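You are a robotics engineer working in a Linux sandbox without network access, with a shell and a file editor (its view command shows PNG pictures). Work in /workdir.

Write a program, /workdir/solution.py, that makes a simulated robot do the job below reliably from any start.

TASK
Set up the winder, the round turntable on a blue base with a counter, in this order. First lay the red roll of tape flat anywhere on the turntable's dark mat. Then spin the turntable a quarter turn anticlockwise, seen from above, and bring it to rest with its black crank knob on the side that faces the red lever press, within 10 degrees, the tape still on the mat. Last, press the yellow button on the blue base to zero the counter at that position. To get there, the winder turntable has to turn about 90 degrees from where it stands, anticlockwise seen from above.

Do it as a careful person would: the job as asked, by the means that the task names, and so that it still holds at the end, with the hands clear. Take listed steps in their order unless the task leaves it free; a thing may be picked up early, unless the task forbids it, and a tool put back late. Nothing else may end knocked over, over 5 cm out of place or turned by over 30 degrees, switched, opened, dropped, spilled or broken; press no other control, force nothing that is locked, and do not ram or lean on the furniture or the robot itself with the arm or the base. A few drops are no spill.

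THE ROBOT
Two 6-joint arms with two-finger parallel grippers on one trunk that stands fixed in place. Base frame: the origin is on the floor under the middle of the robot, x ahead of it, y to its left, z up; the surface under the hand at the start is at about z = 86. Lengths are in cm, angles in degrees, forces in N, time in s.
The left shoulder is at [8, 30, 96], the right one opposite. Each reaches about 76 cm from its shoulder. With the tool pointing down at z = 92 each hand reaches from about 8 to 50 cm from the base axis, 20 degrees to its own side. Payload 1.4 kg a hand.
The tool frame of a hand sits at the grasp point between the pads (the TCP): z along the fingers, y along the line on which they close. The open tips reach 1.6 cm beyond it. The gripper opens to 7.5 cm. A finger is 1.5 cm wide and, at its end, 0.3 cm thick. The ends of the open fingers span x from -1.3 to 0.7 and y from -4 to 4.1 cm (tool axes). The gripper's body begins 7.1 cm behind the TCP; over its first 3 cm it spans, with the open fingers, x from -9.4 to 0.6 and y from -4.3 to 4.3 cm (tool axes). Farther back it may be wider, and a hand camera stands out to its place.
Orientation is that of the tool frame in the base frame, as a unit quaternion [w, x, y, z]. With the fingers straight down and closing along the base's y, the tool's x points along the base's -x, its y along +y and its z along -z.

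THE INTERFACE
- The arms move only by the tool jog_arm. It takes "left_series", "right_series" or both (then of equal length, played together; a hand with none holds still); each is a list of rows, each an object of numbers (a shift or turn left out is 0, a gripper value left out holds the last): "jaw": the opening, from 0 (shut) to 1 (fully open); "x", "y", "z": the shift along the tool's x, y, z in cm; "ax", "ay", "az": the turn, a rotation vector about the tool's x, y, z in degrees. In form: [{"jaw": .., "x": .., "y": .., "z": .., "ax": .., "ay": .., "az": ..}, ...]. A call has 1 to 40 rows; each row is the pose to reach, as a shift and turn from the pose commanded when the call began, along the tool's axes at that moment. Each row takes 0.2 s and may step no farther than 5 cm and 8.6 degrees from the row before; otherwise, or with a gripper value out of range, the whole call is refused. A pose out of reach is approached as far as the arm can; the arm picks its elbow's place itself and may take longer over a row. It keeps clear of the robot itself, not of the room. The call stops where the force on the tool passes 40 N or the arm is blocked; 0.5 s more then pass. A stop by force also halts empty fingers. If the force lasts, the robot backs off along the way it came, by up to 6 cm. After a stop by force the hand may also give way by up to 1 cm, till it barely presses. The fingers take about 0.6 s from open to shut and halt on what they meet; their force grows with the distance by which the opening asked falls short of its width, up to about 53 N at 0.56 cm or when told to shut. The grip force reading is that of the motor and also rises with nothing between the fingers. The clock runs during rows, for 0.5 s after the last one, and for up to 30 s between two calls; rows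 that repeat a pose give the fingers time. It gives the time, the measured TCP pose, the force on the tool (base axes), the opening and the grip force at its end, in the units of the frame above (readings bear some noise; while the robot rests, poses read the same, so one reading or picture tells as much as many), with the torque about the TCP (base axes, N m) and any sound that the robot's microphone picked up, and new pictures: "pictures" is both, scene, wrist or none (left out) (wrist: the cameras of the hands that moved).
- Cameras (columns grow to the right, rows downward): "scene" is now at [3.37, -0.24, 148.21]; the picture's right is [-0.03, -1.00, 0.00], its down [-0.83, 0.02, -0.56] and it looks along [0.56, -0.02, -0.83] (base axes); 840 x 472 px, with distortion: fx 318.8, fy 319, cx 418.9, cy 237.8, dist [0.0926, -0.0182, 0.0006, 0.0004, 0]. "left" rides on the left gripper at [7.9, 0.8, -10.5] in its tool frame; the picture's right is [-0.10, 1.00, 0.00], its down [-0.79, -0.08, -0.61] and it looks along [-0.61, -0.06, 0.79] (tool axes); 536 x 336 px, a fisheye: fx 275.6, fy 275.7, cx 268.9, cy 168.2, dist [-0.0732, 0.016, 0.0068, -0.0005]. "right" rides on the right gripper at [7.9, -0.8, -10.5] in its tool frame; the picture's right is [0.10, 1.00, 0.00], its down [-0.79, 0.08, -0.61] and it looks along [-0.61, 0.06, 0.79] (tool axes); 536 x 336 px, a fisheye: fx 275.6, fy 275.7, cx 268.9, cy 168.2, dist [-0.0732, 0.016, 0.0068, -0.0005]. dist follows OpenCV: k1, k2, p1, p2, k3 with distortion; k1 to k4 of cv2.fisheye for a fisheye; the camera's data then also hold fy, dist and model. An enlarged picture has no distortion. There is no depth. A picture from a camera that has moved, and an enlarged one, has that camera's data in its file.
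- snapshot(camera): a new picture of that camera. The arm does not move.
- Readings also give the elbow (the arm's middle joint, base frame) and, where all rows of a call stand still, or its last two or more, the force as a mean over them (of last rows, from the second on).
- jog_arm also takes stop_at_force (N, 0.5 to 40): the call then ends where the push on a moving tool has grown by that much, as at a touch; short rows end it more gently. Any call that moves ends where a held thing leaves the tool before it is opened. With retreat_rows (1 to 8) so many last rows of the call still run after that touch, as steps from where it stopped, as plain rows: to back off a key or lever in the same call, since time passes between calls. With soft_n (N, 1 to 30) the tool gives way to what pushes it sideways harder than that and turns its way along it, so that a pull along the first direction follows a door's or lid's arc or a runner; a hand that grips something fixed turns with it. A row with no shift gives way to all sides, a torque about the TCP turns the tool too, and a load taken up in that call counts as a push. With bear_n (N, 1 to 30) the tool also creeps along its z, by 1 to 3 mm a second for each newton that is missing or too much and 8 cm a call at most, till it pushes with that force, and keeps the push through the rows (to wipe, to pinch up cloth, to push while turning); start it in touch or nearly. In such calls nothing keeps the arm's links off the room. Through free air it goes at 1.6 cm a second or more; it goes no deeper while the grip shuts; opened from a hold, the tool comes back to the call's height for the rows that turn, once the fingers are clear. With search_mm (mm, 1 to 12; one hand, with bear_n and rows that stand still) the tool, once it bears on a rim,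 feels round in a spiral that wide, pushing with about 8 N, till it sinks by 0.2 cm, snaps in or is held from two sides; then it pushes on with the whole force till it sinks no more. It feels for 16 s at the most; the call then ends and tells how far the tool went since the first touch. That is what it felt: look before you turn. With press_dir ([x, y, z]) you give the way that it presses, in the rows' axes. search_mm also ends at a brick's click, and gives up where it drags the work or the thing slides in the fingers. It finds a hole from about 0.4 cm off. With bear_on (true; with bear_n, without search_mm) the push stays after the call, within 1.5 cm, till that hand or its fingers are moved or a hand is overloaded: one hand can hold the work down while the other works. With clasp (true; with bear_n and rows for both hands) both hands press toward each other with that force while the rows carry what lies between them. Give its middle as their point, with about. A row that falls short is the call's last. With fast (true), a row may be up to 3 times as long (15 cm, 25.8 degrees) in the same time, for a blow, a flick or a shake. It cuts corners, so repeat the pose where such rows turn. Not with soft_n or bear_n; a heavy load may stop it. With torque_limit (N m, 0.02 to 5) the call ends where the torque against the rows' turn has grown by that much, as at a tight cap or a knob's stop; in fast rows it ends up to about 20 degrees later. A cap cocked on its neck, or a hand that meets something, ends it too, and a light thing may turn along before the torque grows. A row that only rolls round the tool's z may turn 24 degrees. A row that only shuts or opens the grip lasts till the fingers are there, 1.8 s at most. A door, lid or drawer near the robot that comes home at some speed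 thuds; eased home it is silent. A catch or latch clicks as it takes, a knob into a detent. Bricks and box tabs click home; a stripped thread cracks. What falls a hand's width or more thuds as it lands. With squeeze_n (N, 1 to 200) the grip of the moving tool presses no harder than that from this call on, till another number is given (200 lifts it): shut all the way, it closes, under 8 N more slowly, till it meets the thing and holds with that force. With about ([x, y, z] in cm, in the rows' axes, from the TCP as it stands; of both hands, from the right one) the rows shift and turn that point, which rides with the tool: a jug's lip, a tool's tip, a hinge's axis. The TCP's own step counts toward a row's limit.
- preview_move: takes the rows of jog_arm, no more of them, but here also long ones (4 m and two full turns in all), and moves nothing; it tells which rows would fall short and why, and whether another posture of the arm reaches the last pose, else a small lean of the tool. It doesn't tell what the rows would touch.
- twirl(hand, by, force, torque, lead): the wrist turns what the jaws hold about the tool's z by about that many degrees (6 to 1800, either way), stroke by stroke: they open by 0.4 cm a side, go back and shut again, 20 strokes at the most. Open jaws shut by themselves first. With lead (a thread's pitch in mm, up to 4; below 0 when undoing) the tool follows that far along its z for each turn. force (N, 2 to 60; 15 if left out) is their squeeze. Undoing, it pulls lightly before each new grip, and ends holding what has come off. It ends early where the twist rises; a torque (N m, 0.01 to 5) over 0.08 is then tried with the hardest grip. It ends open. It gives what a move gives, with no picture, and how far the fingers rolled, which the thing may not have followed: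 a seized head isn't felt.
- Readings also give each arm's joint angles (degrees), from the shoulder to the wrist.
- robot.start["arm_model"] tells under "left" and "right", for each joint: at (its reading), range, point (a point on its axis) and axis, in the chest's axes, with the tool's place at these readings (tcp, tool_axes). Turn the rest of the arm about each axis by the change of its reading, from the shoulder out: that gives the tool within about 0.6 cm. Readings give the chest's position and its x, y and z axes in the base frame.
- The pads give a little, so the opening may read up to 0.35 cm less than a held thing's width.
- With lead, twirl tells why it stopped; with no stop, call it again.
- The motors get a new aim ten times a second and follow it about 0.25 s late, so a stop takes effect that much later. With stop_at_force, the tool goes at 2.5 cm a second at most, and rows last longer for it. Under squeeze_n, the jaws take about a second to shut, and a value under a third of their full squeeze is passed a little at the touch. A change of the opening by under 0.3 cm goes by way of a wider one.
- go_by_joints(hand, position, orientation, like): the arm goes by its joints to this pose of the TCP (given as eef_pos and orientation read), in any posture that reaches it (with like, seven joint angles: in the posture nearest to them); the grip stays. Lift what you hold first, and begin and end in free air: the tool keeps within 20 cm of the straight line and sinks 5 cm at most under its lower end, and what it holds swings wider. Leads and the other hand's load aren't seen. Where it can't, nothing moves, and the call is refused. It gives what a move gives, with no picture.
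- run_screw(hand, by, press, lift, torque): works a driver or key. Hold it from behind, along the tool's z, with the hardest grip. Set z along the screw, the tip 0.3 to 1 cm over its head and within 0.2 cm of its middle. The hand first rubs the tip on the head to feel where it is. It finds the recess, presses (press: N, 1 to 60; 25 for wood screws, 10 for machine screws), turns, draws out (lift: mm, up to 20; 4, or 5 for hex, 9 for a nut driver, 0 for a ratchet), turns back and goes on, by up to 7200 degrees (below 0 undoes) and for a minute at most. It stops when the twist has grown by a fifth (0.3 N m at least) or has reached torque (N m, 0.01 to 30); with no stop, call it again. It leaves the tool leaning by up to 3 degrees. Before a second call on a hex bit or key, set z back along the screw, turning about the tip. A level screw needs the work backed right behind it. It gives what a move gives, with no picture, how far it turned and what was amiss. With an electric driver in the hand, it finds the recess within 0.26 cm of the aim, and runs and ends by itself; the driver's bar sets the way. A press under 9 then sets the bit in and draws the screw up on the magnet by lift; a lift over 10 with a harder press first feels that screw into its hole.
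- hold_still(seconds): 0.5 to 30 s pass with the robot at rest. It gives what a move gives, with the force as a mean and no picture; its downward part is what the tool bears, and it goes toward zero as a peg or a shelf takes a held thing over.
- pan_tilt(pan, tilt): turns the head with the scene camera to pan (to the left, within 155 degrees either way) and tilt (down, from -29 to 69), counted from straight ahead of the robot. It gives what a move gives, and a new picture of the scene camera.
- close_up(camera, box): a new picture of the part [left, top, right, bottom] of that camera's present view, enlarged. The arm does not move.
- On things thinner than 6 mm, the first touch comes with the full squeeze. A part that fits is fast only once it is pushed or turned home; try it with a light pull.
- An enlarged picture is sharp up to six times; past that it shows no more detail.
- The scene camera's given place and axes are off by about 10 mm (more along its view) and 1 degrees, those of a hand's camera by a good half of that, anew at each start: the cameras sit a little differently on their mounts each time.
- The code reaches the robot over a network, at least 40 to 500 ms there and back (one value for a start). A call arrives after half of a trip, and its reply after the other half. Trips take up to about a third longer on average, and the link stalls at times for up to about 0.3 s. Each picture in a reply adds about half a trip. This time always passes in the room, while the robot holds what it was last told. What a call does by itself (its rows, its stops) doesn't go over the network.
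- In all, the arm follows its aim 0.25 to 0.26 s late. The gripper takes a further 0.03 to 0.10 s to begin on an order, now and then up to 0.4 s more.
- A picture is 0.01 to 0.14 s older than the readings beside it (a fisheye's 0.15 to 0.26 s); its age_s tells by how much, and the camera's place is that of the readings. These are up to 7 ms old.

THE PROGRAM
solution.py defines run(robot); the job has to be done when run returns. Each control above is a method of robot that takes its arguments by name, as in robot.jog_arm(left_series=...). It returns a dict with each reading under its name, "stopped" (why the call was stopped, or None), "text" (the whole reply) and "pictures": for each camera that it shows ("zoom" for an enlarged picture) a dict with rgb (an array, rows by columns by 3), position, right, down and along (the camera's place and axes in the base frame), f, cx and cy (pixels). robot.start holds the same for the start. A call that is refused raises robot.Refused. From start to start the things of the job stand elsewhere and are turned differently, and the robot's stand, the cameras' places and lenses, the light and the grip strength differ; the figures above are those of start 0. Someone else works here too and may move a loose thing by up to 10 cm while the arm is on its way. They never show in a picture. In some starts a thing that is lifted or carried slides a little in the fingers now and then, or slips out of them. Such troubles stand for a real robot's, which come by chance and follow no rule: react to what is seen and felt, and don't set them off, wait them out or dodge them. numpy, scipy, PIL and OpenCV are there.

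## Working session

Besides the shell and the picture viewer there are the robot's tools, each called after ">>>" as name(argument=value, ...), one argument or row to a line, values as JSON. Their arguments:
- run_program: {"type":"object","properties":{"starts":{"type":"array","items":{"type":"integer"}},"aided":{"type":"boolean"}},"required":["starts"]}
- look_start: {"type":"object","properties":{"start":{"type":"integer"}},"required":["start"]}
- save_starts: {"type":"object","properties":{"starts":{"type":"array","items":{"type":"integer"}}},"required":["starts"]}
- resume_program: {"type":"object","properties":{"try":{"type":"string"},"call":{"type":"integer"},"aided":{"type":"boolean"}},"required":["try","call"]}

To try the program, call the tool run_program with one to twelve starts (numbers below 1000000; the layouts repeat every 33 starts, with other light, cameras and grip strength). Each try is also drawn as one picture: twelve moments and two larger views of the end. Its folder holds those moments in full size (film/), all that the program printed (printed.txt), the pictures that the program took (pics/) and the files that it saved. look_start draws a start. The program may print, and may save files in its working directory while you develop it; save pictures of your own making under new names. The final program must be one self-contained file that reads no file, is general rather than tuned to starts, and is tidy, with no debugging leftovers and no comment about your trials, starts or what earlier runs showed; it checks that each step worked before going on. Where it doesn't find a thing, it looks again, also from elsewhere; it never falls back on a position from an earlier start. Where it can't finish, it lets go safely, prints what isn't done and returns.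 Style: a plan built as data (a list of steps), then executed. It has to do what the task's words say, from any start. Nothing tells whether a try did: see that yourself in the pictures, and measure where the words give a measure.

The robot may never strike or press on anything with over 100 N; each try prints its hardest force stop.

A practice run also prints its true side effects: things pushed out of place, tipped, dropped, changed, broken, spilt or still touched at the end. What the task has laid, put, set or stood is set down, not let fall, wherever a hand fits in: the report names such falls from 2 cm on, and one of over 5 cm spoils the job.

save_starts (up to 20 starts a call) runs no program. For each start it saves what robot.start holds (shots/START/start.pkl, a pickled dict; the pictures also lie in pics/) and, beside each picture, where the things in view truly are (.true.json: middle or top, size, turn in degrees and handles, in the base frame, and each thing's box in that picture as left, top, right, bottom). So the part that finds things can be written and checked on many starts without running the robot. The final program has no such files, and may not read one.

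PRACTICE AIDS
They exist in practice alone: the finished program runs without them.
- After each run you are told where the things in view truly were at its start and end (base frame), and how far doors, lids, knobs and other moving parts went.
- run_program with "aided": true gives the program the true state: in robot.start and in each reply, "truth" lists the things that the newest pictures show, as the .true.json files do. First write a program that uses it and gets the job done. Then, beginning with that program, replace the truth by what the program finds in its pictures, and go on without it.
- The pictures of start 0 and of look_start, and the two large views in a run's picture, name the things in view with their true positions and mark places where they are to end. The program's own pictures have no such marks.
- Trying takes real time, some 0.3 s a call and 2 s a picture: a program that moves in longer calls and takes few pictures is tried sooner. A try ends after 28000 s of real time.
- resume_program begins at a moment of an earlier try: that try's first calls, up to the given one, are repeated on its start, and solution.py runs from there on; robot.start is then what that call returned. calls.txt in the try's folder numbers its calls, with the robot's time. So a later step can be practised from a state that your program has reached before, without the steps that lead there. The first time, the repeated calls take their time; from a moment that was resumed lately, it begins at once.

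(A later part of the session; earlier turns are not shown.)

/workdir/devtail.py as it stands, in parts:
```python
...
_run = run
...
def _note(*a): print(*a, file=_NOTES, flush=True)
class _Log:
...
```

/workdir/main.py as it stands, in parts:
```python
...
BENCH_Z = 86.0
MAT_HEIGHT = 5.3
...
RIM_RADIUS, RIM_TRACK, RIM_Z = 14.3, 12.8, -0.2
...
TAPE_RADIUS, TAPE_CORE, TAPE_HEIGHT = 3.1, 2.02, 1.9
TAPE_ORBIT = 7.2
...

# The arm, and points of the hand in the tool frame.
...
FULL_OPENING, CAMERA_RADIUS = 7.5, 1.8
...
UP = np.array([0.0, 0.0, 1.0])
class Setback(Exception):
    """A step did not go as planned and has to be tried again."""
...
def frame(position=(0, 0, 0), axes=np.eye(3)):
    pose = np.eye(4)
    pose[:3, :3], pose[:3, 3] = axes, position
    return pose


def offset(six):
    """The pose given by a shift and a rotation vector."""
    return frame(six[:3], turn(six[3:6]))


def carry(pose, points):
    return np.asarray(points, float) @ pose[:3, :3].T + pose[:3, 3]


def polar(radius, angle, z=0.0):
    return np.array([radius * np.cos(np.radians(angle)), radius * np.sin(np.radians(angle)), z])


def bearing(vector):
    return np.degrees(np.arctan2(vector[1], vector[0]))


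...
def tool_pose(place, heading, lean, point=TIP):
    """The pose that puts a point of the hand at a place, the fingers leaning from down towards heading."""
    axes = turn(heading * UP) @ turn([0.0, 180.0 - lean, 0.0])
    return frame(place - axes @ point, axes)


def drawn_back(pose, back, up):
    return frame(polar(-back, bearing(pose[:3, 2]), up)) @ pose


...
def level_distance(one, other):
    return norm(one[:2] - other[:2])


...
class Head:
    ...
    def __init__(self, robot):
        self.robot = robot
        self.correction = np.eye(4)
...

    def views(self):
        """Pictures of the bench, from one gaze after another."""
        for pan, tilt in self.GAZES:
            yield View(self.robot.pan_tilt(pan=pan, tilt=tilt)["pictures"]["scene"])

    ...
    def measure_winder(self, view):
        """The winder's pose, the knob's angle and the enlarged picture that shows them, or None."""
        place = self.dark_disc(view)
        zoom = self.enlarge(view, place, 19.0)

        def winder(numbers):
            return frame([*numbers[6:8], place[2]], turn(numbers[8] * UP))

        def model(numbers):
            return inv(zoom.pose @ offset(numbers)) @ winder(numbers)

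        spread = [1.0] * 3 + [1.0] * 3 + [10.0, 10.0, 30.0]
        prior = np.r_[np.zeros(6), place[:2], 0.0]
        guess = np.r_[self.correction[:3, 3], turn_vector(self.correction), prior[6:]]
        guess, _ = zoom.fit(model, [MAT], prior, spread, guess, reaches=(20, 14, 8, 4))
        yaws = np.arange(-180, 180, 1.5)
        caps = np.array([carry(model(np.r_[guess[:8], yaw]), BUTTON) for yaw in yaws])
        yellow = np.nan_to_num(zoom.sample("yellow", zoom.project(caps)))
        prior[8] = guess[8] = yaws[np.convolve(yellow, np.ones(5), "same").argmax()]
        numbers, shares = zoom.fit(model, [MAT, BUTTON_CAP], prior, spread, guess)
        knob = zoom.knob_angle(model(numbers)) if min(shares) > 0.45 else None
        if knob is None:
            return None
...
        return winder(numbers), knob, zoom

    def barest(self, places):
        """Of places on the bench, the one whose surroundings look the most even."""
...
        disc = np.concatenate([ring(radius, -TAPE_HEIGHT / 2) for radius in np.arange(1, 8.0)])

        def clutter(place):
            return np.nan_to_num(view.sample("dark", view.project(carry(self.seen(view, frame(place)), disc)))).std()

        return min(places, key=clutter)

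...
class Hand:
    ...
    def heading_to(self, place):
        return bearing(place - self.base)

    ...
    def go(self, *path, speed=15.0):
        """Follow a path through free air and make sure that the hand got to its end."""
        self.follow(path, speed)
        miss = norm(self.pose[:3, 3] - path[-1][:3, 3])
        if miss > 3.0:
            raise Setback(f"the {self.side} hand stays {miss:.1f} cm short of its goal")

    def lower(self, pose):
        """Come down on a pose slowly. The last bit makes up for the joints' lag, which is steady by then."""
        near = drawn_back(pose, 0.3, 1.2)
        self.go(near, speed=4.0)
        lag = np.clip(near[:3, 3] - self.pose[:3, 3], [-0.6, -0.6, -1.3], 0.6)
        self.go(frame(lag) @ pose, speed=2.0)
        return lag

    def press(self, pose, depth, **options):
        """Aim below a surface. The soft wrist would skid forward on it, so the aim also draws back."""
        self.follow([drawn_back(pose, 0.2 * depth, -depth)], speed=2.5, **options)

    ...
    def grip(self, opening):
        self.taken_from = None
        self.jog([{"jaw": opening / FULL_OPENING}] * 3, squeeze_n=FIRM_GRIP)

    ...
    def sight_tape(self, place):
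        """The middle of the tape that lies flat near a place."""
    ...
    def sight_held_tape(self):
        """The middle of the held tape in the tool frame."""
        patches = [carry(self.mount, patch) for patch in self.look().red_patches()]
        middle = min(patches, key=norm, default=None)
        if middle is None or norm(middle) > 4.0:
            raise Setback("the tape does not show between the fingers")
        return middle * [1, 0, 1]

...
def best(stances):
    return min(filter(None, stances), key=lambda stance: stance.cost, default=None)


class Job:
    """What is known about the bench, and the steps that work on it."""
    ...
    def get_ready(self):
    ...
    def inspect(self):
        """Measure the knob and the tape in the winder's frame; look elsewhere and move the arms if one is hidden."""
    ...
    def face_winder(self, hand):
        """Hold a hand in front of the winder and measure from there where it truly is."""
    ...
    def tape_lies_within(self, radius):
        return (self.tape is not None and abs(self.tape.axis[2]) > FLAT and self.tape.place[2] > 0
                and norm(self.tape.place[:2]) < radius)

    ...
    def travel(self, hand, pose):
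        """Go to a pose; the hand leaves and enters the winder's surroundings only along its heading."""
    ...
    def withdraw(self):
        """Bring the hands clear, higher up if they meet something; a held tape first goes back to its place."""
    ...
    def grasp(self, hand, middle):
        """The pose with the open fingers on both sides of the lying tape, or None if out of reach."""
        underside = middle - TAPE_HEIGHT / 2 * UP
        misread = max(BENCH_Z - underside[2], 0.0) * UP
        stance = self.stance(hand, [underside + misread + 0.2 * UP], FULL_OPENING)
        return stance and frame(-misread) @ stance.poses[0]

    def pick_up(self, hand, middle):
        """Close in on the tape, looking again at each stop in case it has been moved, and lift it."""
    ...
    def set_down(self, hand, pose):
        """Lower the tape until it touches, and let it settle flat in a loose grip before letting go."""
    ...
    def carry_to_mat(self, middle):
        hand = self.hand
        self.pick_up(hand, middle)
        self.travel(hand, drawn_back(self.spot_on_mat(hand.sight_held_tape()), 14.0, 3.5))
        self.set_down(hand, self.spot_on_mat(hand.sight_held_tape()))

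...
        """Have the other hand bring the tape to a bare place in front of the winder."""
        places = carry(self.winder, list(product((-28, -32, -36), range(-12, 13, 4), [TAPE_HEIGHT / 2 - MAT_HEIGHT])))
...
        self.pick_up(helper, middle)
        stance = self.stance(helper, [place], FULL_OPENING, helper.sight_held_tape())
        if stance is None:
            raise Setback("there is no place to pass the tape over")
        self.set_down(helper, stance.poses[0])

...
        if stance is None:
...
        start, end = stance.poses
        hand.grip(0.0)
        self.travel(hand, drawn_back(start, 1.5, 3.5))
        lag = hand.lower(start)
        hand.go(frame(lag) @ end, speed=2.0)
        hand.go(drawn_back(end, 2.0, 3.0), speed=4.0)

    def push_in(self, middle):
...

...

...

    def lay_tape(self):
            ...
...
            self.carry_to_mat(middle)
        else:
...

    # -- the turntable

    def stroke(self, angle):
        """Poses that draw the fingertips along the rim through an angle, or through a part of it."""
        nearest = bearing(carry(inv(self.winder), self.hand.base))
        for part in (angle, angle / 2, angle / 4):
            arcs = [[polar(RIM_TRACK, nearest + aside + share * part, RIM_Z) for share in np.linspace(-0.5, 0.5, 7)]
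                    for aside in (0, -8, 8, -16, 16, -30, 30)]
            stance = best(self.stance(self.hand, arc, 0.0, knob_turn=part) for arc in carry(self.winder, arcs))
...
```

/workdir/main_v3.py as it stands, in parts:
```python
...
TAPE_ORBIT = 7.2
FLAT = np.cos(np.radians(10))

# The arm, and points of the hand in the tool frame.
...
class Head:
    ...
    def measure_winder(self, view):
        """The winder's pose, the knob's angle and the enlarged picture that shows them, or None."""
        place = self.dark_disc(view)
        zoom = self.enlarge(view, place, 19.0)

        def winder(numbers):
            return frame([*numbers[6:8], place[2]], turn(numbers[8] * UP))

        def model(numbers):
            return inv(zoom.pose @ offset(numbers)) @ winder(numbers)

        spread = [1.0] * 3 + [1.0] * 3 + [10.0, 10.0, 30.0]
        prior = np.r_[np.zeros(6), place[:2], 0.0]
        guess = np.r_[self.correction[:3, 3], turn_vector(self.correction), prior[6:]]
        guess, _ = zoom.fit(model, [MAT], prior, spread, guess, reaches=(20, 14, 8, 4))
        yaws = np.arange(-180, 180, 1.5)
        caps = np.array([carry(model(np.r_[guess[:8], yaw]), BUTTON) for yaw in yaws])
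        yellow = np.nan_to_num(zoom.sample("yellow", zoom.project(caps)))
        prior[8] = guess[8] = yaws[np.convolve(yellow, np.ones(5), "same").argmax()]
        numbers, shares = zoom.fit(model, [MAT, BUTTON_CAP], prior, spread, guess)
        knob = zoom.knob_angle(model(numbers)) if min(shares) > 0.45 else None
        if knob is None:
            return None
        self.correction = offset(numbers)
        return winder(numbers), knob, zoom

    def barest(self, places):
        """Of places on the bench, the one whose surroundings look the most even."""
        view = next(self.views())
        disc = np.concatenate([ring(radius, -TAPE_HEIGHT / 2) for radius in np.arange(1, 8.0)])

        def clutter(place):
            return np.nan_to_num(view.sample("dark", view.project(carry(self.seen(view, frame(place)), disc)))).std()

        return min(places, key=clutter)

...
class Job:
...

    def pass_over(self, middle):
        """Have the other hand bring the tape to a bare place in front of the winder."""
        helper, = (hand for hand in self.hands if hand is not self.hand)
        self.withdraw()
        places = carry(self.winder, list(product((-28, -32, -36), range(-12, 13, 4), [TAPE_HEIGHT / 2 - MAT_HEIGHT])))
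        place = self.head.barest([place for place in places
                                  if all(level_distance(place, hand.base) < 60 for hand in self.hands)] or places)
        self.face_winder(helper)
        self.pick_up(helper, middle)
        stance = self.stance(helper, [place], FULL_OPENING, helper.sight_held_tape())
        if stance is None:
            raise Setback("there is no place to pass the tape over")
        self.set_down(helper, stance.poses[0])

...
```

>>> resume_program(
  try="017_start21",
  call=34,
)

```text
start 21: the program ran to its end; ended at 281 s after 109 calls; force stops 0; side effects: tape was dropped, not set down; tape doesn't lie flat; insulating tape was let fall 9 cm into its place; picture: runs/022_start21/film.png
truly, at the start (base frame, cm): insulating tape middle [38.1, 24.1, 86.9], turned 13.0 degrees; winder mat top [77.0, 13.0, 91.3], turned -90.0 degrees; winder turntable middle [76.8, 13.0, 91.0], turned to 0.0 degrees (shut 0.0, open 360.0); counter reset button middle [60.9, 9.5, 89.7], slid to -0.0 (shut 0.0, open 0.3); test splice middle [48.0, -20.0, 86.8], turned -89.0 degrees; test splice middle [48.0, -5.0, 86.8], turned -94.0 degrees; red cut wire middle [57.3, 40.5, 86.2]; black cut wire middle [58.2, 39.8, 86.2]; yellow cut wire middle [59.1, 39.1, 86.2]; press ram middle [66.5, -17.0, 101.5], slid to -0.0 (shut 0.0, open 3.8); cut length of spiral wrap middle [62.9, 40.5, 86.3]; press lever middle [66.8, -20.6, 114.0], turned to -0.0 degrees (shut 0.0, open 70.0); oven tray middle [82.0, -42.3, 92.5], slid to 0.0 (shut 0.0, open 16.5); blue tubing reel middle [74.5, 38.0, 87.4], turned -90.0 degrees
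truly, at the end (base frame, cm): insulating tape middle [60.8, 23.6, 87.3], turned 144.0 degrees; winder mat top [77.0, 13.0, 91.3], turned -90.0 degrees; winder turntable middle [76.8, 13.0, 91.0], turned to 0.0 degrees (shut 0.0, open 360.0); counter reset button middle [60.9, 9.5, 89.7], slid to -0.0 (shut 0.0, open 0.3); test splice middle [48.0, -20.0, 86.8], turned -89.0 degrees; red cut wire middle [57.3, 40.5, 86.2]; black cut wire middle [58.1, 39.8, 86.2]; yellow cut wire middle [58.9, 39.2, 86.2]; cut length of spiral wrap middle [63.0, 40.5, 86.3]; test splice middle [48.0, -5.0, 86.8], turned -94.0 degrees; press ram middle [66.5, -17.0, 101.5], slid to -0.0 (shut 0.0, open 3.8); press lever middle [66.8, -20.6, 114.0], turned to -0.0 degrees (shut 0.0, open 70.0)
truly, parts that move: winder turntable turns from 0 (shut) to 360 (open) degrees: 0 at the start, 0 to 0 on the way, 0 at the end; counter reset button slides from 0 (shut) to 3 (open) mm: -0 at the start, -0 to -0 on the way, -0 at the end; press ram slides from 0 (shut) to 38 (open) mm: -0 at the start, -0 to -0 on the way, -0 at the end; press lever turns from 0 (shut) to 70 (open) degrees: -0 at the start, -0 to -0 on the way, -0 at the end; oven tray slides from 0 (shut) to 165 (open) mm: 0 at the start, 0 to 0 on the way, 0 at the end
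While trying to lay the tape flat on the mat: the right hand cannot get at the tape.
While trying to lay the tape flat on the mat: the right hand cannot get at the tape.
While trying to lay the tape flat on the mat: the right hand cannot get at the tape.
While trying to lay the tape flat on the mat: the right hand cannot get at the tape.
While trying to lay the tape flat on the mat: the right hand cannot get at the tape.
While trying to lay the tape flat on the mat: the right hand cannot get at the tape.
While trying to lay the tape flat on the mat: the right hand cannot get at the tape.
While trying to lay the tape flat on the mat: the right hand cannot get at the tape.
Not done: lay the tape flat on the mat; turn the knob a quarter turn, to the press; press the yellow button.
```

>>> resume_program(
  try="017_start10",
  call=34,
)

```text
start 10: the program ran to its end; ended at 183 s after 71 calls; force stops 0; side effects: none; picture: runs/023_start10/film.png
truly, at the start (base frame, cm): insulating tape middle [40.7, -0.7, 86.9], turned -126.0 degrees; winder mat top [77.0, -7.0, 91.3], turned -90.0 degrees; winder turntable middle [76.8, -7.0, 91.0], turned to 0.0 degrees (shut 0.0, open 360.0); counter reset button middle [60.9, -10.5, 89.7], slid to -0.0 (shut 0.0, open 0.3); test splice middle [53.3, -25.0, 86.8], turned -94.0 degrees; test splice middle [53.3, -40.0, 86.8], turned -89.0 degrees; red cut wire middle [57.3, 20.5, 86.2]; black cut wire middle [58.2, 19.8, 86.2]; yellow cut wire middle [59.1, 19.1, 86.2]; cut length of spiral wrap middle [62.9, 20.5, 86.3]; black cut heat-shrink sleeve middle [56.7, 50.5, 86.4]; red cut heat-shrink sleeve middle [59.0, 48.5, 86.4]; press ram middle [66.5, -37.0, 101.5], slid to -0.0 (shut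 0.0, open 3.8); blue tubing reel middle [74.5, 18.0, 87.4], turned -90.0 degrees; press lever middle [66.8, -40.6, 114.0], turned to -0.0 degrees (shut 0.0, open 70.0)
truly, at the end (base frame, cm): insulating tape middle [82.5, -11.3, 92.3], turned 128.0 degrees; winder mat top [77.0, -7.0, 91.3], turned -1.0 degrees; winder turntable middle [77.0, -7.2, 91.0], turned to 88.9 degrees (shut 0.0, open 360.0); counter reset button middle [60.9, -10.5, 89.7], slid to -0.0 (shut 0.0, open 0.3); test splice middle [53.3, -40.0, 86.8], turned -89.0 degrees; test splice middle [53.3, -25.0, 86.8], turned -94.0 degrees; press ram middle [66.5, -37.0, 101.5], slid to -0.0 (shut 0.0, open 3.8); black cut heat-shrink sleeve middle [56.7, 50.5, 86.4]; red cut wire middle [57.3, 20.5, 86.2]; red cut heat-shrink sleeve middle [59.0, 48.5, 86.4]; press lever middle [66.8, -40.6, 114.0], turned to -0.0 degrees (shut 0.0, open 70.0); black cut wire middle [58.2, 19.8, 86.2]; blue cut heat-shrink sleeve middle [61.3, 46.5, 86.4]; yellow cut wire middle [59.1, 19.1, 86.2]; cut length of spiral wrap middle [62.9, 20.5, 86.3]
truly, parts that move: winder turntable turns from 0 (shut) to 360 (open) degrees: 0 at the start, -3.4 to 89.4 on the way, 88.9 at the end; counter reset button slides from 0 (shut) to 3 (open) mm: -0 at the start, -0 to 3 on the way, -0 at the end; press ram slides from 0 (shut) to 38 (open) mm: -0 at the start, -0 to -0 on the way, -0 at the end; press lever turns from 0 (shut) to 70 (open) degrees: -0 at the start, -0 to -0 on the way, -0 at the end
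Done.
```

>>> resume_program(
  try="017_start2",
  call=31,
)

```text
start 2: the program ran to its end; ended at 194 s after 70 calls; force stops 0; side effects: none; picture: runs/024_start2/film.png
truly, at the start (base frame, cm): insulating tape middle [53.6, 7.8, 86.9], turned 92.0 degrees; winder mat top [82.0, -12.0, 91.3], turned -90.0 degrees; winder turntable middle [81.8, -12.0, 91.0], turned to 0.0 degrees (shut 0.0, open 360.0); counter reset button middle [65.9, -15.5, 89.7], slid to -0.0 (shut 0.0, open 0.3); test splice middle [52.4, -30.0, 86.8], turned -94.0 degrees; test splice middle [52.4, -45.0, 86.8], turned -89.0 degrees; red cut wire middle [62.3, 15.5, 86.2]; black cut heat-shrink sleeve middle [61.7, 45.5, 86.4]; black cut wire middle [63.2, 14.8, 86.2]; red cut heat-shrink sleeve middle [64.0, 43.5, 86.4]; yellow cut wire middle [64.1, 14.1, 86.2]; blue cut heat-shrink sleeve middle [66.3, 41.5, 86.4]; cut length of spiral wrap middle [67.9, 15.5, 86.3]; press ram middle [71.5, -42.0, 101.5], slid to -0.0 (shut 0.0, open 3.8); blue tubing reel middle [79.5, 13.0, 87.4], turned -90.0 degrees; press lever middle [71.8, -45.6, 114.0], turned to -0.0 degrees (shut 0.0, open 70.0)
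truly, at the end (base frame, cm): insulating tape middle [87.8, -16.8, 92.3], turned -175.0 degrees; winder mat top [82.0, -12.0, 91.3], turned 1.0 degrees; winder turntable middle [82.0, -12.2, 91.0], turned to 90.8 degrees (shut 0.0, open 360.0); counter reset button middle [65.9, -15.5, 89.7], slid to -0.0 (shut 0.0, open 0.3); test splice middle [52.4, -30.0, 86.8], turned -94.0 degrees; test splice middle [52.4, -45.0, 86.8], turned -89.0 degrees; black cut heat-shrink sleeve middle [61.7, 45.5, 86.4]; red cut heat-shrink sleeve middle [64.0, 43.5, 86.4]; blue cut heat-shrink sleeve middle [66.3, 41.5, 86.4]
truly, parts that move: winder turntable turns from 0 (shut) to 360 (open) degrees: 0 at the start, -1.9 to 90.9 on the way, 90.8 at the end; counter reset button slides from 0 (shut) to 3 (open) mm: -0 at the start, -0 to 3 on the way, -0 at the end; press ram slides from 0 (shut) to 38 (open) mm: -0 at the start, -0 to -0 on the way, -0 at the end; press lever turns from 0 (shut) to 70 (open) degrees: -0 at the start, -0 to -0 on the way, -0 at the end
Done.
```

```bash
cd /workdir && python3 - <<'EOF'
s=open('main.py').read()
def rep(a,b,n=1):
    global s
    assert s.count(a)==n,(a,s.count(a))
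    s=s.replace(a,b)
rep('''FLAT = np.cos(np.radians(10))
''','''FLAT, UPRIGHT = np.cos(np.radians([10, 45]))
''')
rep('''        self.correction = np.eye(4)

''','''        self.correction = np.eye(4)
        self.overview = None

''')
rep('''        self.correction = offset(numbers)
''','''        self.correction, self.overview = offset(numbers), view
''')
rep('''        view = next(self.views())
        disc =''','''        view = self.overview
        disc =''')
old=s[s.index('    def pass_over(self, middle):'):s.index('    # -- the turntable')]
new='''    def pass_over(self, helper, middle):
        """Have the other hand bring the tape to a bare place in front of the winder."""
        places = carry(self.winder, list(product((-28, -32, -36), range(-12, 13, 4), [TAPE_HEIGHT / 2 - MAT_HEIGHT])))
        shared = [place for place in places if all(level_distance(place, hand.base) < 60 for hand in self.hands)]
        place = self.head.barest(shared or places)
        self.pick_up(helper, middle)
        stance = self.stance(helper, [place], FULL_OPENING, helper.sight_held_tape())
        if stance is None:
            raise Setback("there is no place to pass the tape over")
        self.set_down(helper, stance.poses[0])

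    def nudge(self, hand, ways):
        """Draw the shut fingertips along the handiest of some straight ways, each given by its two ends."""
        stance = best(self.stance(hand, way, 0.0, leans=range(34, 71, 2)) for way in ways)
        if stance is None:
            raise Setback(f"the {hand.side} fingertips cannot get at the tape")
        start, end = stance.poses
        hand.grip(0.0)
        self.travel(hand, drawn_back(start, 1.5, 3.5))
        lag = hand.lower(start)
        hand.go(frame(lag) @ end, speed=2.0)
        hand.go(drawn_back(end, 2.0, 3.0), speed=4.0)

    def push_in(self, middle):
        """Slide a tape that overhangs the mat's edge inwards."""
        inward, distance = bearing(self.pivot - middle), level_distance(middle, self.pivot) - TAPE_ORBIT
        self.nudge(self.hand, [[middle + polar(along - TAPE_RADIUS - 0.4, inward + aside, 0.5 - TAPE_HEIGHT / 2)
                                for along in (-1.5, distance)] for aside in (0, -20, 20)])

    def draw_out(self, hand, middle):
        """Hook a tape that the open fingers cannot get round by its hole and draw it into the open."""
        outward = bearing(polar(1, bearing(middle - self.pivot)) - polar(1, hand.heading_to(middle)))
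        hole = np.r_[middle[:2], max(middle[2], BENCH_Z + TAPE_HEIGHT / 2)]
        self.nudge(hand, [[hole, hole + polar(5.0, outward)]])

    def lay_over(self, hand, middle, axis):
        """Tip a tape that stands or leans on its edge onto its upper face."""
        faces = [face for face in (axis, -axis) if face[2] > -0.1]
        self.nudge(hand, [[middle + polar(along, bearing(face), 1.8) for along in (-4.0, 4.0)] for face in faces])

    def lay_tape(self):
        """Carry the tape to the mat; or, if it lies badly for that, first put it better."""
        if self.tape is None:
            raise Setback("the tape is nowhere to be seen")
        middle, axis = carry(self.winder, self.tape.place), self.winder[:3, :3] @ self.tape.axis
        hand = self.hand
        self.face_winder(hand)
        if self.tape_lies_within(RIM_RADIUS):
            return self.push_in(middle)
        if self.stance(hand, [middle], 0.0) is None:
            hand, = (other for other in self.hands if other is not hand)
            self.withdraw()
            self.face_winder(hand)
        if abs(axis[2]) < UPRIGHT:
            self.lay_over(hand, middle, axis)
        elif self.grasp(hand, middle) is None:
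            self.draw_out(hand, middle)
        elif hand is self.hand:
            self.carry_to_mat(middle)
        else:
            self.pass_over(hand, middle)

'''
rep(old,new)
open('main.py','w').write(s)
EOF
cat main.py devtail.py > solution.py; python3 -c "import solution"; rm -f notes.txt
```

```text
(no output)
```

>>> resume_program(
  try="017_start21",
  call=34,
)

```text
start 21: the program ran to its end; ended at 230 s after 83 calls; force stops 0; side effects: none; picture: runs/025_start21/film.png
truly, at the start (base frame, cm): insulating tape middle [38.1, 24.1, 86.9], turned 13.0 degrees; winder mat top [77.0, 13.0, 91.3], turned -90.0 degrees; winder turntable middle [76.8, 13.0, 91.0], turned to 0.0 degrees (shut 0.0, open 360.0); counter reset button middle [60.9, 9.5, 89.7], slid to -0.0 (shut 0.0, open 0.3); test splice middle [48.0, -20.0, 86.8], turned -89.0 degrees; test splice middle [48.0, -5.0, 86.8], turned -94.0 degrees; red cut wire middle [57.3, 40.5, 86.2]; black cut wire middle [58.2, 39.8, 86.2]; yellow cut wire middle [59.1, 39.1, 86.2]; press ram middle [66.5, -17.0, 101.5], slid to -0.0 (shut 0.0, open 3.8); cut length of spiral wrap middle [62.9, 40.5, 86.3]; press lever middle [66.8, -20.6, 114.0], turned to -0.0 degrees (shut 0.0, open 70.0); oven tray middle [82.0, -42.3, 92.5], slid to 0.0 (shut 0.0, open 16.5); blue tubing reel middle [74.5, 38.0, 87.4], turned -90.0 degrees
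truly, at the end (base frame, cm): insulating tape middle [71.4, 9.3, 92.3], turned -130.0 degrees; winder mat top [77.0, 13.0, 91.3], turned 0.0 degrees; winder turntable middle [77.0, 12.8, 91.0], turned to 90.2 degrees (shut 0.0, open 360.0); counter reset button middle [60.9, 9.5, 89.7], slid to -0.0 (shut 0.0, open 0.3); test splice middle [48.0, -20.0, 86.8], turned -89.0 degrees; red cut wire middle [56.6, 40.6, 86.2]; black cut wire middle [57.2, 40.0, 86.2]; yellow cut wire middle [57.8, 39.3, 86.2]; cut length of spiral wrap middle [62.9, 40.5, 86.3]; test splice middle [48.0, -5.0, 86.8], turned -94.0 degrees; press ram middle [66.5, -17.0, 101.5], slid to -0.0 (shut 0.0, open 3.8); press lever middle [66.8, -20.6, 114.0], turned to -0.0 degrees (shut 0.0, open 70.0)
truly, parts that move: winder turntable turns from 0 (shut) to 360 (open) degrees: 0 at the start, -0.1 to 90.2 on the way, 90.2 at the end; counter reset button slides from 0 (shut) to 3 (open) mm: -0 at the start, -0 to 3 on the way, -0 at the end; press ram slides from 0 (shut) to 38 (open) mm: -0 at the start, -0 to -0 on the way, -0 at the end; press lever turns from 0 (shut) to 70 (open) degrees: -0 at the start, -0 to -0 on the way, -0 at the end; oven tray slides from 0 (shut) to 165 (open) mm: 0 at the start, 0 to 0 on the way, 0 at the end
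Done.
```

>>> resume_program(
  try="017_start26",
  call=34,
)

```text
start 26: the program ran to its end; ended at 181 s after 69 calls; force stops 0; side effects: none; picture: runs/026_start26/film.png
truly, at the start (base frame, cm): insulating tape middle [32.7, 11.4, 86.9], turned 97.0 degrees; winder mat top [77.0, 3.0, 91.3], turned -90.0 degrees; winder turntable middle [76.8, 3.0, 91.0], turned to 0.0 degrees (shut 0.0, open 360.0); counter reset button middle [60.9, -0.5, 89.7], slid to -0.0 (shut 0.0, open 0.3); test splice middle [53.7, -30.0, 86.8], turned -89.0 degrees; red cut wire middle [57.3, 30.5, 86.2]; black cut wire middle [58.2, 29.8, 86.2]; yellow cut wire middle [59.1, 29.1, 86.2]; test splice middle [53.7, -15.0, 86.8], turned -94.0 degrees; cut length of spiral wrap middle [62.9, 30.5, 86.3]; press ram middle [66.5, -27.0, 101.5], slid to -0.0 (shut 0.0, open 3.8); blue cut heat-shrink sleeve middle [61.3, 56.5, 86.4]; red cut heat-shrink sleeve middle [59.0, 58.5, 86.4]; blue tubing reel middle [74.5, 28.0, 87.4], turned -90.0 degrees; black cut heat-shrink sleeve middle [56.7, 60.5, 86.4]; press lever middle [66.8, -30.6, 114.0], turned to -0.0 degrees (shut 0.0, open 70.0)
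truly, at the end (base frame, cm): insulating tape middle [72.0, -1.9, 92.3], turned -145.0 degrees; winder mat top [77.0, 3.0, 91.3], turned 0.0 degrees; winder turntable middle [77.0, 2.8, 91.0], turned to 89.7 degrees (shut 0.0, open 360.0); counter reset button middle [60.9, -0.5, 89.7], slid to -0.0 (shut 0.0, open 0.3); test splice middle [53.7, -30.0, 86.8], turned -89.0 degrees; red cut wire middle [57.3, 30.5, 86.2]; black cut wire middle [58.1, 29.8, 86.2]; yellow cut wire middle [59.1, 29.1, 86.2]; test splice middle [53.7, -15.0, 86.8], turned -94.0 degrees; cut length of spiral wrap middle [63.0, 30.5, 86.3]; press ram middle [66.5, -27.0, 101.5], slid to -0.0 (shut 0.0, open 3.8); press lever middle [66.8, -30.6, 114.0], turned to -0.0 degrees (shut 0.0, open 70.0); black cut heat-shrink sleeve middle [56.7, 60.5, 86.4]; red cut heat-shrink sleeve middle [59.0, 58.5, 86.4]; blue cut heat-shrink sleeve middle [61.3, 56.5, 86.4]
truly, parts that move: winder turntable turns from 0 (shut) to 360 (open) degrees: 0 at the start, -3.4 to 89.9 on the way, 89.7 at the end; counter reset button slides from 0 (shut) to 3 (open) mm: -0 at the start, -0 to 3 on the way, -0 at the end; press ram slides from 0 (shut) to 38 (open) mm: -0 at the start, -0 to -0 on the way, -0 at the end; press lever turns from 0 (shut) to 70 (open) degrees: -0 at the start, -0 to -0 on the way, -0 at the end
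Done.
```

```bash
cd /workdir && cat > stage.py <<'EOF'


# ---- staging (development only): rearrange the tape, then run the program afresh
def _stage(rb):
    job = Job(rb); job.get_ready(); job.inspect()
    middle = carry(job.winder, job.tape.place)
    key = min(STAGES, key=lambda k: norm(np.array(k) - middle[:2])); kind, side, x, y, *rest = STAGES[key]
    hand = job.hands[side == 'right']
    job.face_winder(hand); job.pick_up(hand, middle); held = hand.sight_held_tape()
    if kind == 'move':
        job.set_down(hand, job.stance(hand, [np.array([x, y, BENCH_Z + 0.95])], FULL_OPENING, held).poses[0])
    else:
        place = np.array([x, y, BENCH_Z + 3.1]); head = hand.heading_to(place) + rest[0]
        hand.go(tool_pose(place + 8 * UP, head, 20, held))
        pose = tool_pose(place, head, -44, held)
        hand.go(frame(6 * UP) @ pose); hand.lower(pose); hand.press(pose, 0.5); hand.grip(FULL_OPENING)
        hand.go(frame(9 * UP) @ pose, speed=4.0); hand.go(tool_pose(place + 12 * UP, head, 20, held))
    job.withdraw(); print('STAGED', kind, x, y)
def run(robot):
    global _ROBOT
    _ROBOT = rb = _Log(robot)
    try:
        _stage(rb)
        rb.start = dict(robot.hold_still(seconds=0.5)); rb.start['pictures'] = {c: robot.snapshot(camera=c)['pictures'][c] for c in ('left', 'right')}
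        _note('=== fresh'); _run(rb)
    finally: _pickle.dump(rb.log, open('log.pkl', 'wb'))
EOF
(cat main.py devtail.py; echo "STAGES={(38.2,21.4):('move','left',44,31),(47.4,-11.5):('move','right',50,-20),(40.7,-0.7):('stand','right',36,-8,0),(53.6,7.8):('move','left',56,17.5)}"; cat stage.py) > solution.py; python3 -c "import solution"; rm -f notes.txt
```

```text
(no output)
```

>>> run_program(
  starts=[16,20,10,2],
)

```text
start 16: the program ran to its end; ended at 243 s after 135 calls; force stops 0; side effects: none; picture: runs/027_start16/film.png
truly, at the start (base frame, cm): insulating tape middle [38.2, 21.4, 86.9], turned 9.0 degrees; winder mat top [77.0, -7.0, 91.3], turned -90.0 degrees; winder turntable middle [76.8, -7.0, 91.0], turned to 0.0 degrees (shut 0.0, open 360.0); counter reset button middle [60.9, -10.5, 89.7], slid to -0.0 (shut 0.0, open 0.3); test splice middle [53.5, -25.0, 86.8], turned -94.0 degrees; test splice middle [53.5, -40.0, 86.8], turned -89.0 degrees; red cut wire middle [57.3, 20.5, 86.2]; black cut wire middle [58.2, 19.8, 86.2]; yellow cut wire middle [59.1, 19.1, 86.2]; cut length of spiral wrap middle [62.9, 20.5, 86.3]; black cut heat-shrink sleeve middle [56.7, 50.5, 86.4]; red cut heat-shrink sleeve middle [59.0, 48.5, 86.4]; blue cut heat-shrink sleeve middle [61.3, 46.5, 86.4]; press ram middle [66.5, -37.0, 101.5], slid to -0.0 (shut 0.0, open 3.8); blue tubing reel middle [74.5, 18.0, 87.4], turned -90.0 degrees; press lever middle [66.8, -40.6, 114.0], turned to -0.0 degrees (shut 0.0, open 70.0)
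truly, at the end (base frame, cm): insulating tape middle [82.8, -11.4, 92.3], turned 66.0 degrees; winder mat top [77.0, -7.0, 91.3], turned -2.0 degrees; winder turntable middle [77.0, -7.2, 91.0], turned to 88.4 degrees (shut 0.0, open 360.0); counter reset button middle [60.9, -10.5, 89.7], slid to -0.0 (shut 0.0, open 0.3); test splice middle [53.5, -40.0, 86.8], turned -89.0 degrees; test splice middle [53.5, -25.0, 86.8], turned -94.0 degrees; black cut heat-shrink sleeve middle [56.7, 50.5, 86.4]; red cut wire middle [57.3, 20.5, 86.2]; red cut heat-shrink sleeve middle [59.0, 48.5, 86.4]; black cut wire middle [58.2, 19.8, 86.2]; press ram middle [66.5, -37.0, 101.5], slid to -0.0 (shut 0.0, open 3.8); blue cut heat-shrink sleeve middle [61.3, 46.5, 86.4]; yellow cut wire middle [59.1, 19.1, 86.2]; press lever middle [66.8, -40.6, 114.0], turned to -0.0 degrees (shut 0.0, open 70.0); cut length of spiral wrap middle [62.9, 20.5, 86.3]
truly, parts that move: winder turntable turns from 0 (shut) to 360 (open) degrees: 0 at the start, -3.6 to 88.9 on the way, 88.4 at the end; counter reset button slides from 0 (shut) to 3 (open) mm: -0 at the start, -0 to 3 on the way, -0 at the end; press ram slides from 0 (shut) to 38 (open) mm: -0 at the start, -0 to -0 on the way, -0 at the end; press lever turns from 0 (shut) to 70 (open) degrees: -0 at the start, -0 to -0 on the way, -0 at the end
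STAGED move 44 31
Done.

start 20: the program ran to its end; ended at 204 s after 108 calls; force stops 0; side effects: none; picture: runs/027_start20/film.png
truly, at the start (base frame, cm): insulating tape middle [47.4, -11.5, 86.9], turned 82.0 degrees; winder mat top [77.0, 3.0, 91.3], turned -90.0 degrees; winder turntable middle [76.8, 3.0, 91.0], turned to 0.0 degrees (shut 0.0, open 360.0); counter reset button middle [60.9, -0.5, 89.7], slid to -0.0 (shut 0.0, open 0.3); red cut wire middle [57.3, 30.5, 86.2]; test splice middle [57.7, -34.4, 86.8], turned -94.0 degrees; black cut wire middle [58.2, 29.8, 86.2]; yellow cut wire middle [59.1, 29.1, 86.2]; cut length of spiral wrap middle [62.9, 30.5, 86.3]; test splice middle [57.7, -49.4, 86.8], turned -89.0 degrees; press ram middle [66.5, -27.0, 101.5], slid to -0.0 (shut 0.0, open 3.8); blue cut heat-shrink sleeve middle [61.3, 56.5, 86.4]; red cut heat-shrink sleeve middle [59.0, 58.5, 86.4]; blue tubing reel middle [74.5, 28.0, 87.4], turned -90.0 degrees; black cut heat-shrink sleeve middle [56.7, 60.5, 86.4]; press lever middle [66.8, -30.6, 114.0], turned to -0.0 degrees (shut 0.0, open 70.0)
truly, at the end (base frame, cm): insulating tape middle [71.5, -1.5, 92.3], turned 168.0 degrees; winder mat top [77.0, 3.0, 91.3], turned -1.0 degrees; winder turntable middle [77.0, 2.8, 91.0], turned to 89.4 degrees (shut 0.0, open 360.0); counter reset button middle [60.9, -0.5, 89.7], slid to -0.0 (shut 0.0, open 0.3); test splice middle [57.7, -34.4, 86.8], turned -94.0 degrees; red cut wire middle [57.3, 30.5, 86.2]; black cut wire middle [58.2, 29.8, 86.2]; yellow cut wire middle [59.1, 29.1, 86.2]; test splice middle [57.7, -49.4, 86.8], turned -89.0 degrees; cut length of spiral wrap middle [62.9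, 30.5, 86.3]; press ram middle [66.5, -27.0, 101.5], slid to -0.0 (shut 0.0, open 3.8); press lever middle [66.8, -30.6, 114.0], turned to -0.0 degrees (shut 0.0, open 70.0); black cut heat-shrink sleeve middle [56.7, 60.5, 86.4]; red cut heat-shrink sleeve middle [59.0, 58.5, 86.4]
truly, parts that move: winder turntable turns from 0 (shut) to 360 (open) degrees: 0 at the start, -4.6 to 90 on the way, 89.4 at the end; counter reset button slides from 0 (shut) to 3 (open) mm: -0 at the start, -0 to 3 on the way, -0 at the end; press ram slides from 0 (shut) to 38 (open) mm: -0 at the start, -0 to -0 on the way, -0 at the end; press lever turns from 0 (shut) to 70 (open) degrees: -0 at the start, -0 to -0 on the way, -0 at the end
STAGED move 50 -20
Done.

start 10: the program crashed; ended at 47 s after 31 calls; force stops 0; side effects: tape is still touched; tape doesn't lie flat; picture: runs/027_start10/film.png
truly, at the start (base frame, cm): insulating tape middle [40.7, -0.7, 86.9], turned -126.0 degrees; winder mat top [77.0, -7.0, 91.3], turned -90.0 degrees; winder turntable middle [76.8, -7.0, 91.0], turned to 0.0 degrees (shut 0.0, open 360.0); counter reset button middle [60.9, -10.5, 89.7], slid to -0.0 (shut 0.0, open 0.3); test splice middle [53.3, -25.0, 86.8], turned -94.0 degrees; test splice middle [53.3, -40.0, 86.8], turned -89.0 degrees; red cut wire middle [57.3, 20.5, 86.2]; black cut wire middle [58.2, 19.8, 86.2]; yellow cut wire middle [59.1, 19.1, 86.2]; cut length of spiral wrap middle [62.9, 20.5, 86.3]; black cut heat-shrink sleeve middle [56.7, 50.5, 86.4]; red cut heat-shrink sleeve middle [59.0, 48.5, 86.4]; press ram middle [66.5, -37.0, 101.5], slid to -0.0 (shut 0.0, open 3.8); blue tubing reel middle [74.5, 18.0, 87.4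], turned -90.0 degrees; press lever middle [66.8, -40.6, 114.0], turned to -0.0 degrees (shut 0.0, open 70.0)
truly, at the end (base frame, cm): insulating tape middle [38.3, -7.9, 96.5], turned -127.0 degrees; winder mat top [77.0, -7.0, 91.3], turned -90.0 degrees; winder turntable middle [76.8, -7.0, 91.0], turned to 0.0 degrees (shut 0.0, open 360.0); counter reset button middle [60.9, -10.5, 89.7], slid to -0.0 (shut 0.0, open 0.3); test splice middle [53.3, -25.0, 86.8], turned -94.0 degrees; yellow cut wire middle [59.1, 19.1, 86.2]; black cut wire middle [58.2, 19.8, 86.2]; red cut wire middle [57.3, 20.5, 86.2]; test splice middle [53.3, -40.0, 86.8], turned -89.0 degrees; black cut heat-shrink sleeve middle [56.7, 50.5, 86.4]; cut length of spiral wrap middle [62.9, 20.5, 86.3]; red cut heat-shrink sleeve middle [59.0, 48.5, 86.4]; press ram middle [66.5, -37.0, 101.5], slid to -0.0 (shut 0.0, open 3.8); blue cut heat-shrink sleeve middle [61.3, 46.5, 86.4]
truly, parts that move: winder turntable turns from 0 (shut) to 360 (open) degrees: 0 at the start, 0 to 0 on the way, 0 at the end; counter reset button slides from 0 (shut) to 3 (open) mm: -0 at the start, -0 to -0 on the way, -0 at the end; press ram slides from 0 (shut) to 38 (open) mm: -0 at the start, -0 to -0 on the way, -0 at the end; press lever turns from 0 (shut) to 70 (open) degrees: -0 at the start, -0 to -0 on the way, -0 at the end
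Traceback (most recent call last):
  File "solution.py", line 1010, in run
    _stage(rb)
    ~~~~~~^^^^
  File "solution.py", line 1003, in _stage
    hand.go(frame(6 * UP) @ pose); hand.lower(pose); hand.press(pose, 0.5); hand.grip(FULL_OPENING)
                                   ~~~~~~~~~~^^^^^^
  File "solution.py", line 957, in g
    try: r = f(self, *a, **k)
             ~^^^^^^^^^^^^^^^
  File "solution.py", line 476, in lower
    self.go(near, speed=4.0)
    ~~~~~~~^^^^^^^^^^^^^^^^^
  File "solution.py", line 471, in go
    raise Setback(f"the {self.side} hand stays {miss:.1f} cm short of its goal")
<run_path>.Setback: the right hand stays 6.6 cm short of its goal

start 2: the program ran to its end; ended at 261 s after 137 calls; force stops 0; side effects: none; picture: runs/027_start2/film.png
truly, at the start (base frame, cm): insulating tape middle [53.6, 7.8, 86.9], turned 92.0 degrees; winder mat top [82.0, -12.0, 91.3], turned -90.0 degrees; winder turntable middle [81.8, -12.0, 91.0], turned to 0.0 degrees (shut 0.0, open 360.0); counter reset button middle [65.9, -15.5, 89.7], slid to -0.0 (shut 0.0, open 0.3); test splice middle [52.4, -30.0, 86.8], turned -94.0 degrees; test splice middle [52.4, -45.0, 86.8], turned -89.0 degrees; red cut wire middle [62.3, 15.5, 86.2]; black cut heat-shrink sleeve middle [61.7, 45.5, 86.4]; black cut wire middle [63.2, 14.8, 86.2]; red cut heat-shrink sleeve middle [64.0, 43.5, 86.4]; yellow cut wire middle [64.1, 14.1, 86.2]; blue cut heat-shrink sleeve middle [66.3, 41.5, 86.4]; cut length of spiral wrap middle [67.9, 15.5, 86.3]; press ram middle [71.5, -42.0, 101.5], slid to -0.0 (shut 0.0, open 3.8); blue tubing reel middle [79.5, 13.0, 87.4], turned -90.0 degrees; press lever middle [71.8, -45.6, 114.0],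 turned to -0.0 degrees (shut 0.0, open 70.0)
truly, at the end (base frame, cm): insulating tape middle [87.4, -16.1, 92.3], turned 156.0 degrees; winder mat top [82.0, -12.0, 91.3], turned 0.0 degrees; winder turntable middle [82.0, -12.2, 91.0], turned to 89.7 degrees (shut 0.0, open 360.0); counter reset button middle [65.9, -15.5, 89.7], slid to -0.0 (shut 0.0, open 0.3); test splice middle [52.4, -30.0, 86.8], turned -94.0 degrees; test splice middle [52.4, -45.0, 86.8], turned -89.0 degrees; black cut heat-shrink sleeve middle [61.7, 45.5, 86.4]; red cut heat-shrink sleeve middle [64.0, 43.5, 86.4]; blue cut heat-shrink sleeve middle [66.3, 41.5, 86.4]; red cut wire middle [62.3, 15.5, 86.2]
truly, parts that move: winder turntable turns from 0 (shut) to 360 (open) degrees: 0 at the start, -3.1 to 90.1 on the way, 89.7 at the end; counter reset button slides from 0 (shut) to 3 (open) mm: -0 at the start, -0 to 3 on the way, -0 at the end; press ram slides from 0 (shut) to 38 (open) mm: -0 at the start, -0 to -0 on the way, -0 at the end; press lever turns from 0 (shut) to 70 (open) degrees: -0 at the start, -0 to -0 on the way, -0 at the end
STAGED move 56 17.5
Done.
```

```bash
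cd /workdir && python3 - <<'EOF'
s=open('stage.py').read()
a=s.index("    job.face_winder(hand); job.pick_up"); b=s.index("    job.withdraw(); print")
s=s[:a]+'''    job.face_winder(hand)
    if kind == 'move':
        job.pick_up(hand, middle); held = hand.sight_held_tape()
        job.set_down(hand, job.stance(hand, [np.array([x, y, BENCH_Z + 0.95])], FULL_OPENING, held).poses[0])
    else:
        job.travel(hand, drawn_back(job.grasp(hand, middle), 4, 5)); middle = hand.sight_tape(middle)
        held = np.array([0, 0, 0.9]); pose = tool_pose(middle, hand.heading_to(middle), -18, held)
        hand.go(frame(6 * UP) @ pose); hand.lower(pose); hand.grip(0.0); hand.go(frame(7 * UP) @ pose)
        held = hand.sight_held_tape()
        place = np.array([x, y, middle[2] + 2.2]); pose = tool_pose(place, hand.heading_to(place) + rest[0], 64, held)
        hand.go(frame(5 * UP) @ pose); hand.lower(pose); hand.press(pose, 0.5); hand.grip(FULL_OPENING)
        hand.go(frame(9 * UP) @ pose, speed=4.0)
'''+s[b:]
open('stage.py','w').write(s)
EOF
(cat main.py devtail.py; echo "STAGES={(40.7,-0.7):('stand','right',46,-8,0),(32.7,11.4):('stand','left',44,2,-30)}"; cat stage.py) > solution.py; python3 -c "import solution"; rm -f notes.txt
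```

```text
(no output)
```

>>> run_program(
  starts=[10,26],
)

```text
start 10: the program crashed; ended at 32 s after 20 calls; force stops 0; side effects: none; picture: runs/028_start10/film.png
truly, at the start (base frame, cm): insulating tape middle [40.7, -0.7, 86.9], turned -126.0 degrees; winder mat top [77.0, -7.0, 91.3], turned -90.0 degrees; winder turntable middle [76.8, -7.0, 91.0], turned to 0.0 degrees (shut 0.0, open 360.0); counter reset button middle [60.9, -10.5, 89.7], slid to -0.0 (shut 0.0, open 0.3); test splice middle [53.3, -25.0, 86.8], turned -94.0 degrees; test splice middle [53.3, -40.0, 86.8], turned -89.0 degrees; red cut wire middle [57.3, 20.5, 86.2]; black cut wire middle [58.2, 19.8, 86.2]; yellow cut wire middle [59.1, 19.1, 86.2]; cut length of spiral wrap middle [62.9, 20.5, 86.3]; black cut heat-shrink sleeve middle [56.7, 50.5, 86.4]; red cut heat-shrink sleeve middle [59.0, 48.5, 86.4]; press ram middle [66.5, -37.0, 101.5], slid to -0.0 (shut 0.0, open 3.8); blue tubing reel middle [74.5, 18.0, 87.4], turned -90.0 degrees; press lever middle [66.8, -40.6, 114.0], turned to -0.0 degrees (shut 0.0, open 70.0)
truly, at the end (base frame, cm): insulating tape middle [40.7, -0.7, 86.9], turned -126.0 degrees; winder mat top [77.0, -7.0, 91.3], turned -90.0 degrees; winder turntable middle [76.8, -7.0, 91.0], turned to 0.0 degrees (shut 0.0, open 360.0); counter reset button middle [60.9, -10.5, 89.7], slid to -0.0 (shut 0.0, open 0.3); test splice middle [53.3, -25.0, 86.8], turned -94.0 degrees; red cut wire middle [57.3, 20.5, 86.2]; black cut wire middle [58.2, 19.8, 86.2]; yellow cut wire middle [59.1, 19.1, 86.2]; cut length of spiral wrap middle [62.9, 20.5, 86.3]; black cut heat-shrink sleeve middle [56.7, 50.5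, 86.4]; red cut heat-shrink sleeve middle [59.0, 48.5, 86.4]; blue tubing reel middle [74.5, 18.0, 87.4], turned -90.0 degrees; blue cut heat-shrink sleeve middle [61.3, 46.5, 86.4]; test splice middle [53.3, -40.0, 86.8], turned -89.0 degrees
truly, parts that move: winder turntable turns from 0 (shut) to 360 (open) degrees: 0 at the start, 0 to 0 on the way, 0 at the end; counter reset button slides from 0 (shut) to 3 (open) mm: -0 at the start, -0 to -0 on the way, -0 at the end; press ram slides from 0 (shut) to 38 (open) mm: -0 at the start, -0 to -0 on the way, -0 at the end; press lever turns from 0 (shut) to 70 (open) degrees: -0 at the start, -0 to -0 on the way, -0 at the end
Traceback (most recent call last):
  File "solution.py", line 1013, in run
    _stage(rb)
    ~~~~~~^^^^
  File "solution.py", line 1003, in _stage
    hand.go(frame(6 * UP) @ pose); hand.lower(pose); hand.grip(0.0); hand.go(frame(7 * UP) @ pose)
                                   ~~~~~~~~~~^^^^^^
  File "solution.py", line 957, in g
    try: r = f(self, *a, **k)
             ~^^^^^^^^^^^^^^^
  File "solution.py", line 476, in lower
    self.go(near, speed=4.0)
    ~~~~~~~^^^^^^^^^^^^^^^^^
  File "solution.py", line 471, in go
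    raise Setback(f"the {self.side} hand stays {miss:.1f} cm short of its goal")
<run_path>.Setback: the right hand stays 4.2 cm short of its goal

start 26: the program ran to its end; ended at 223 s after 115 calls; force stops 0; side effects: none; picture: runs/028_start26/film.png
truly, at the start (base frame, cm): insulating tape middle [32.7, 11.4, 86.9], turned 97.0 degrees; winder mat top [77.0, 3.0, 91.3], turned -90.0 degrees; winder turntable middle [76.8, 3.0, 91.0], turned to 0.0 degrees (shut 0.0, open 360.0); counter reset button middle [60.9, -0.5, 89.7], slid to -0.0 (shut 0.0, open 0.3); test splice middle [53.7, -30.0, 86.8], turned -89.0 degrees; red cut wire middle [57.3, 30.5, 86.2]; black cut wire middle [58.2, 29.8, 86.2]; yellow cut wire middle [59.1, 29.1, 86.2]; test splice middle [53.7, -15.0, 86.8], turned -94.0 degrees; cut length of spiral wrap middle [62.9, 30.5, 86.3]; press ram middle [66.5, -27.0, 101.5], slid to -0.0 (shut 0.0, open 3.8); blue cut heat-shrink sleeve middle [61.3, 56.5, 86.4]; red cut heat-shrink sleeve middle [59.0, 58.5, 86.4]; blue tubing reel middle [74.5, 28.0, 87.4], turned -90.0 degrees; black cut heat-shrink sleeve middle [56.7, 60.5, 86.4]; press lever middle [66.8, -30.6, 114.0], turned to -0.0 degrees (shut 0.0, open 70.0)
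truly, at the end (base frame, cm): insulating tape middle [70.4, 0.6, 92.3], turned 146.0 degrees; winder mat top [77.0, 3.0, 91.3], turned -1.0 degrees; winder turntable middle [77.0, 2.8, 91.0], turned to 88.7 degrees (shut 0.0, open 360.0); counter reset button middle [60.9, -0.5, 89.7], slid to -0.0 (shut 0.0, open 0.3); test splice middle [53.7, -30.0, 86.8], turned -89.0 degrees; red cut wire middle [57.3, 30.5, 86.2]; black cut wire middle [58.2, 29.8, 86.2]; yellow cut wire middle [59.1, 29.1, 86.2]; test splice middle [53.7, -15.0, 86.8], turned -94.0 degrees; cut length of spiral wrap middle [62.9, 30.5, 86.3]; press ram middle [66.5, -27.0, 101.5], slid to -0.0 (shut 0.0, open 3.8); black cut heat-shrink sleeve middle [56.7, 60.5, 86.4]; press lever middle [66.8, -30.6, 114.0], turned to -0.0 degrees (shut 0.0, open 70.0); red cut heat-shrink sleeve middle [59.0, 58.5, 86.4]; blue cut heat-shrink sleeve middle [61.3, 56.5, 86.4]
truly, parts that move: winder turntable turns from 0 (shut) to 360 (open) degrees: 0 at the start, -5.1 to 89.3 on the way, 88.7 at the end; counter reset button slides from 0 (shut) to 3 (open) mm: -0 at the start, -0 to 3 on the way, -0 at the end; press ram slides from 0 (shut) to 38 (open) mm: -0 at the start, -0 to -0 on the way, -0 at the end; press lever turns from 0 (shut) to 70 (open) degrees: -0 at the start, -0 to -0 on the way, -0 at the end
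STAGED stand 44 2
Done.
```

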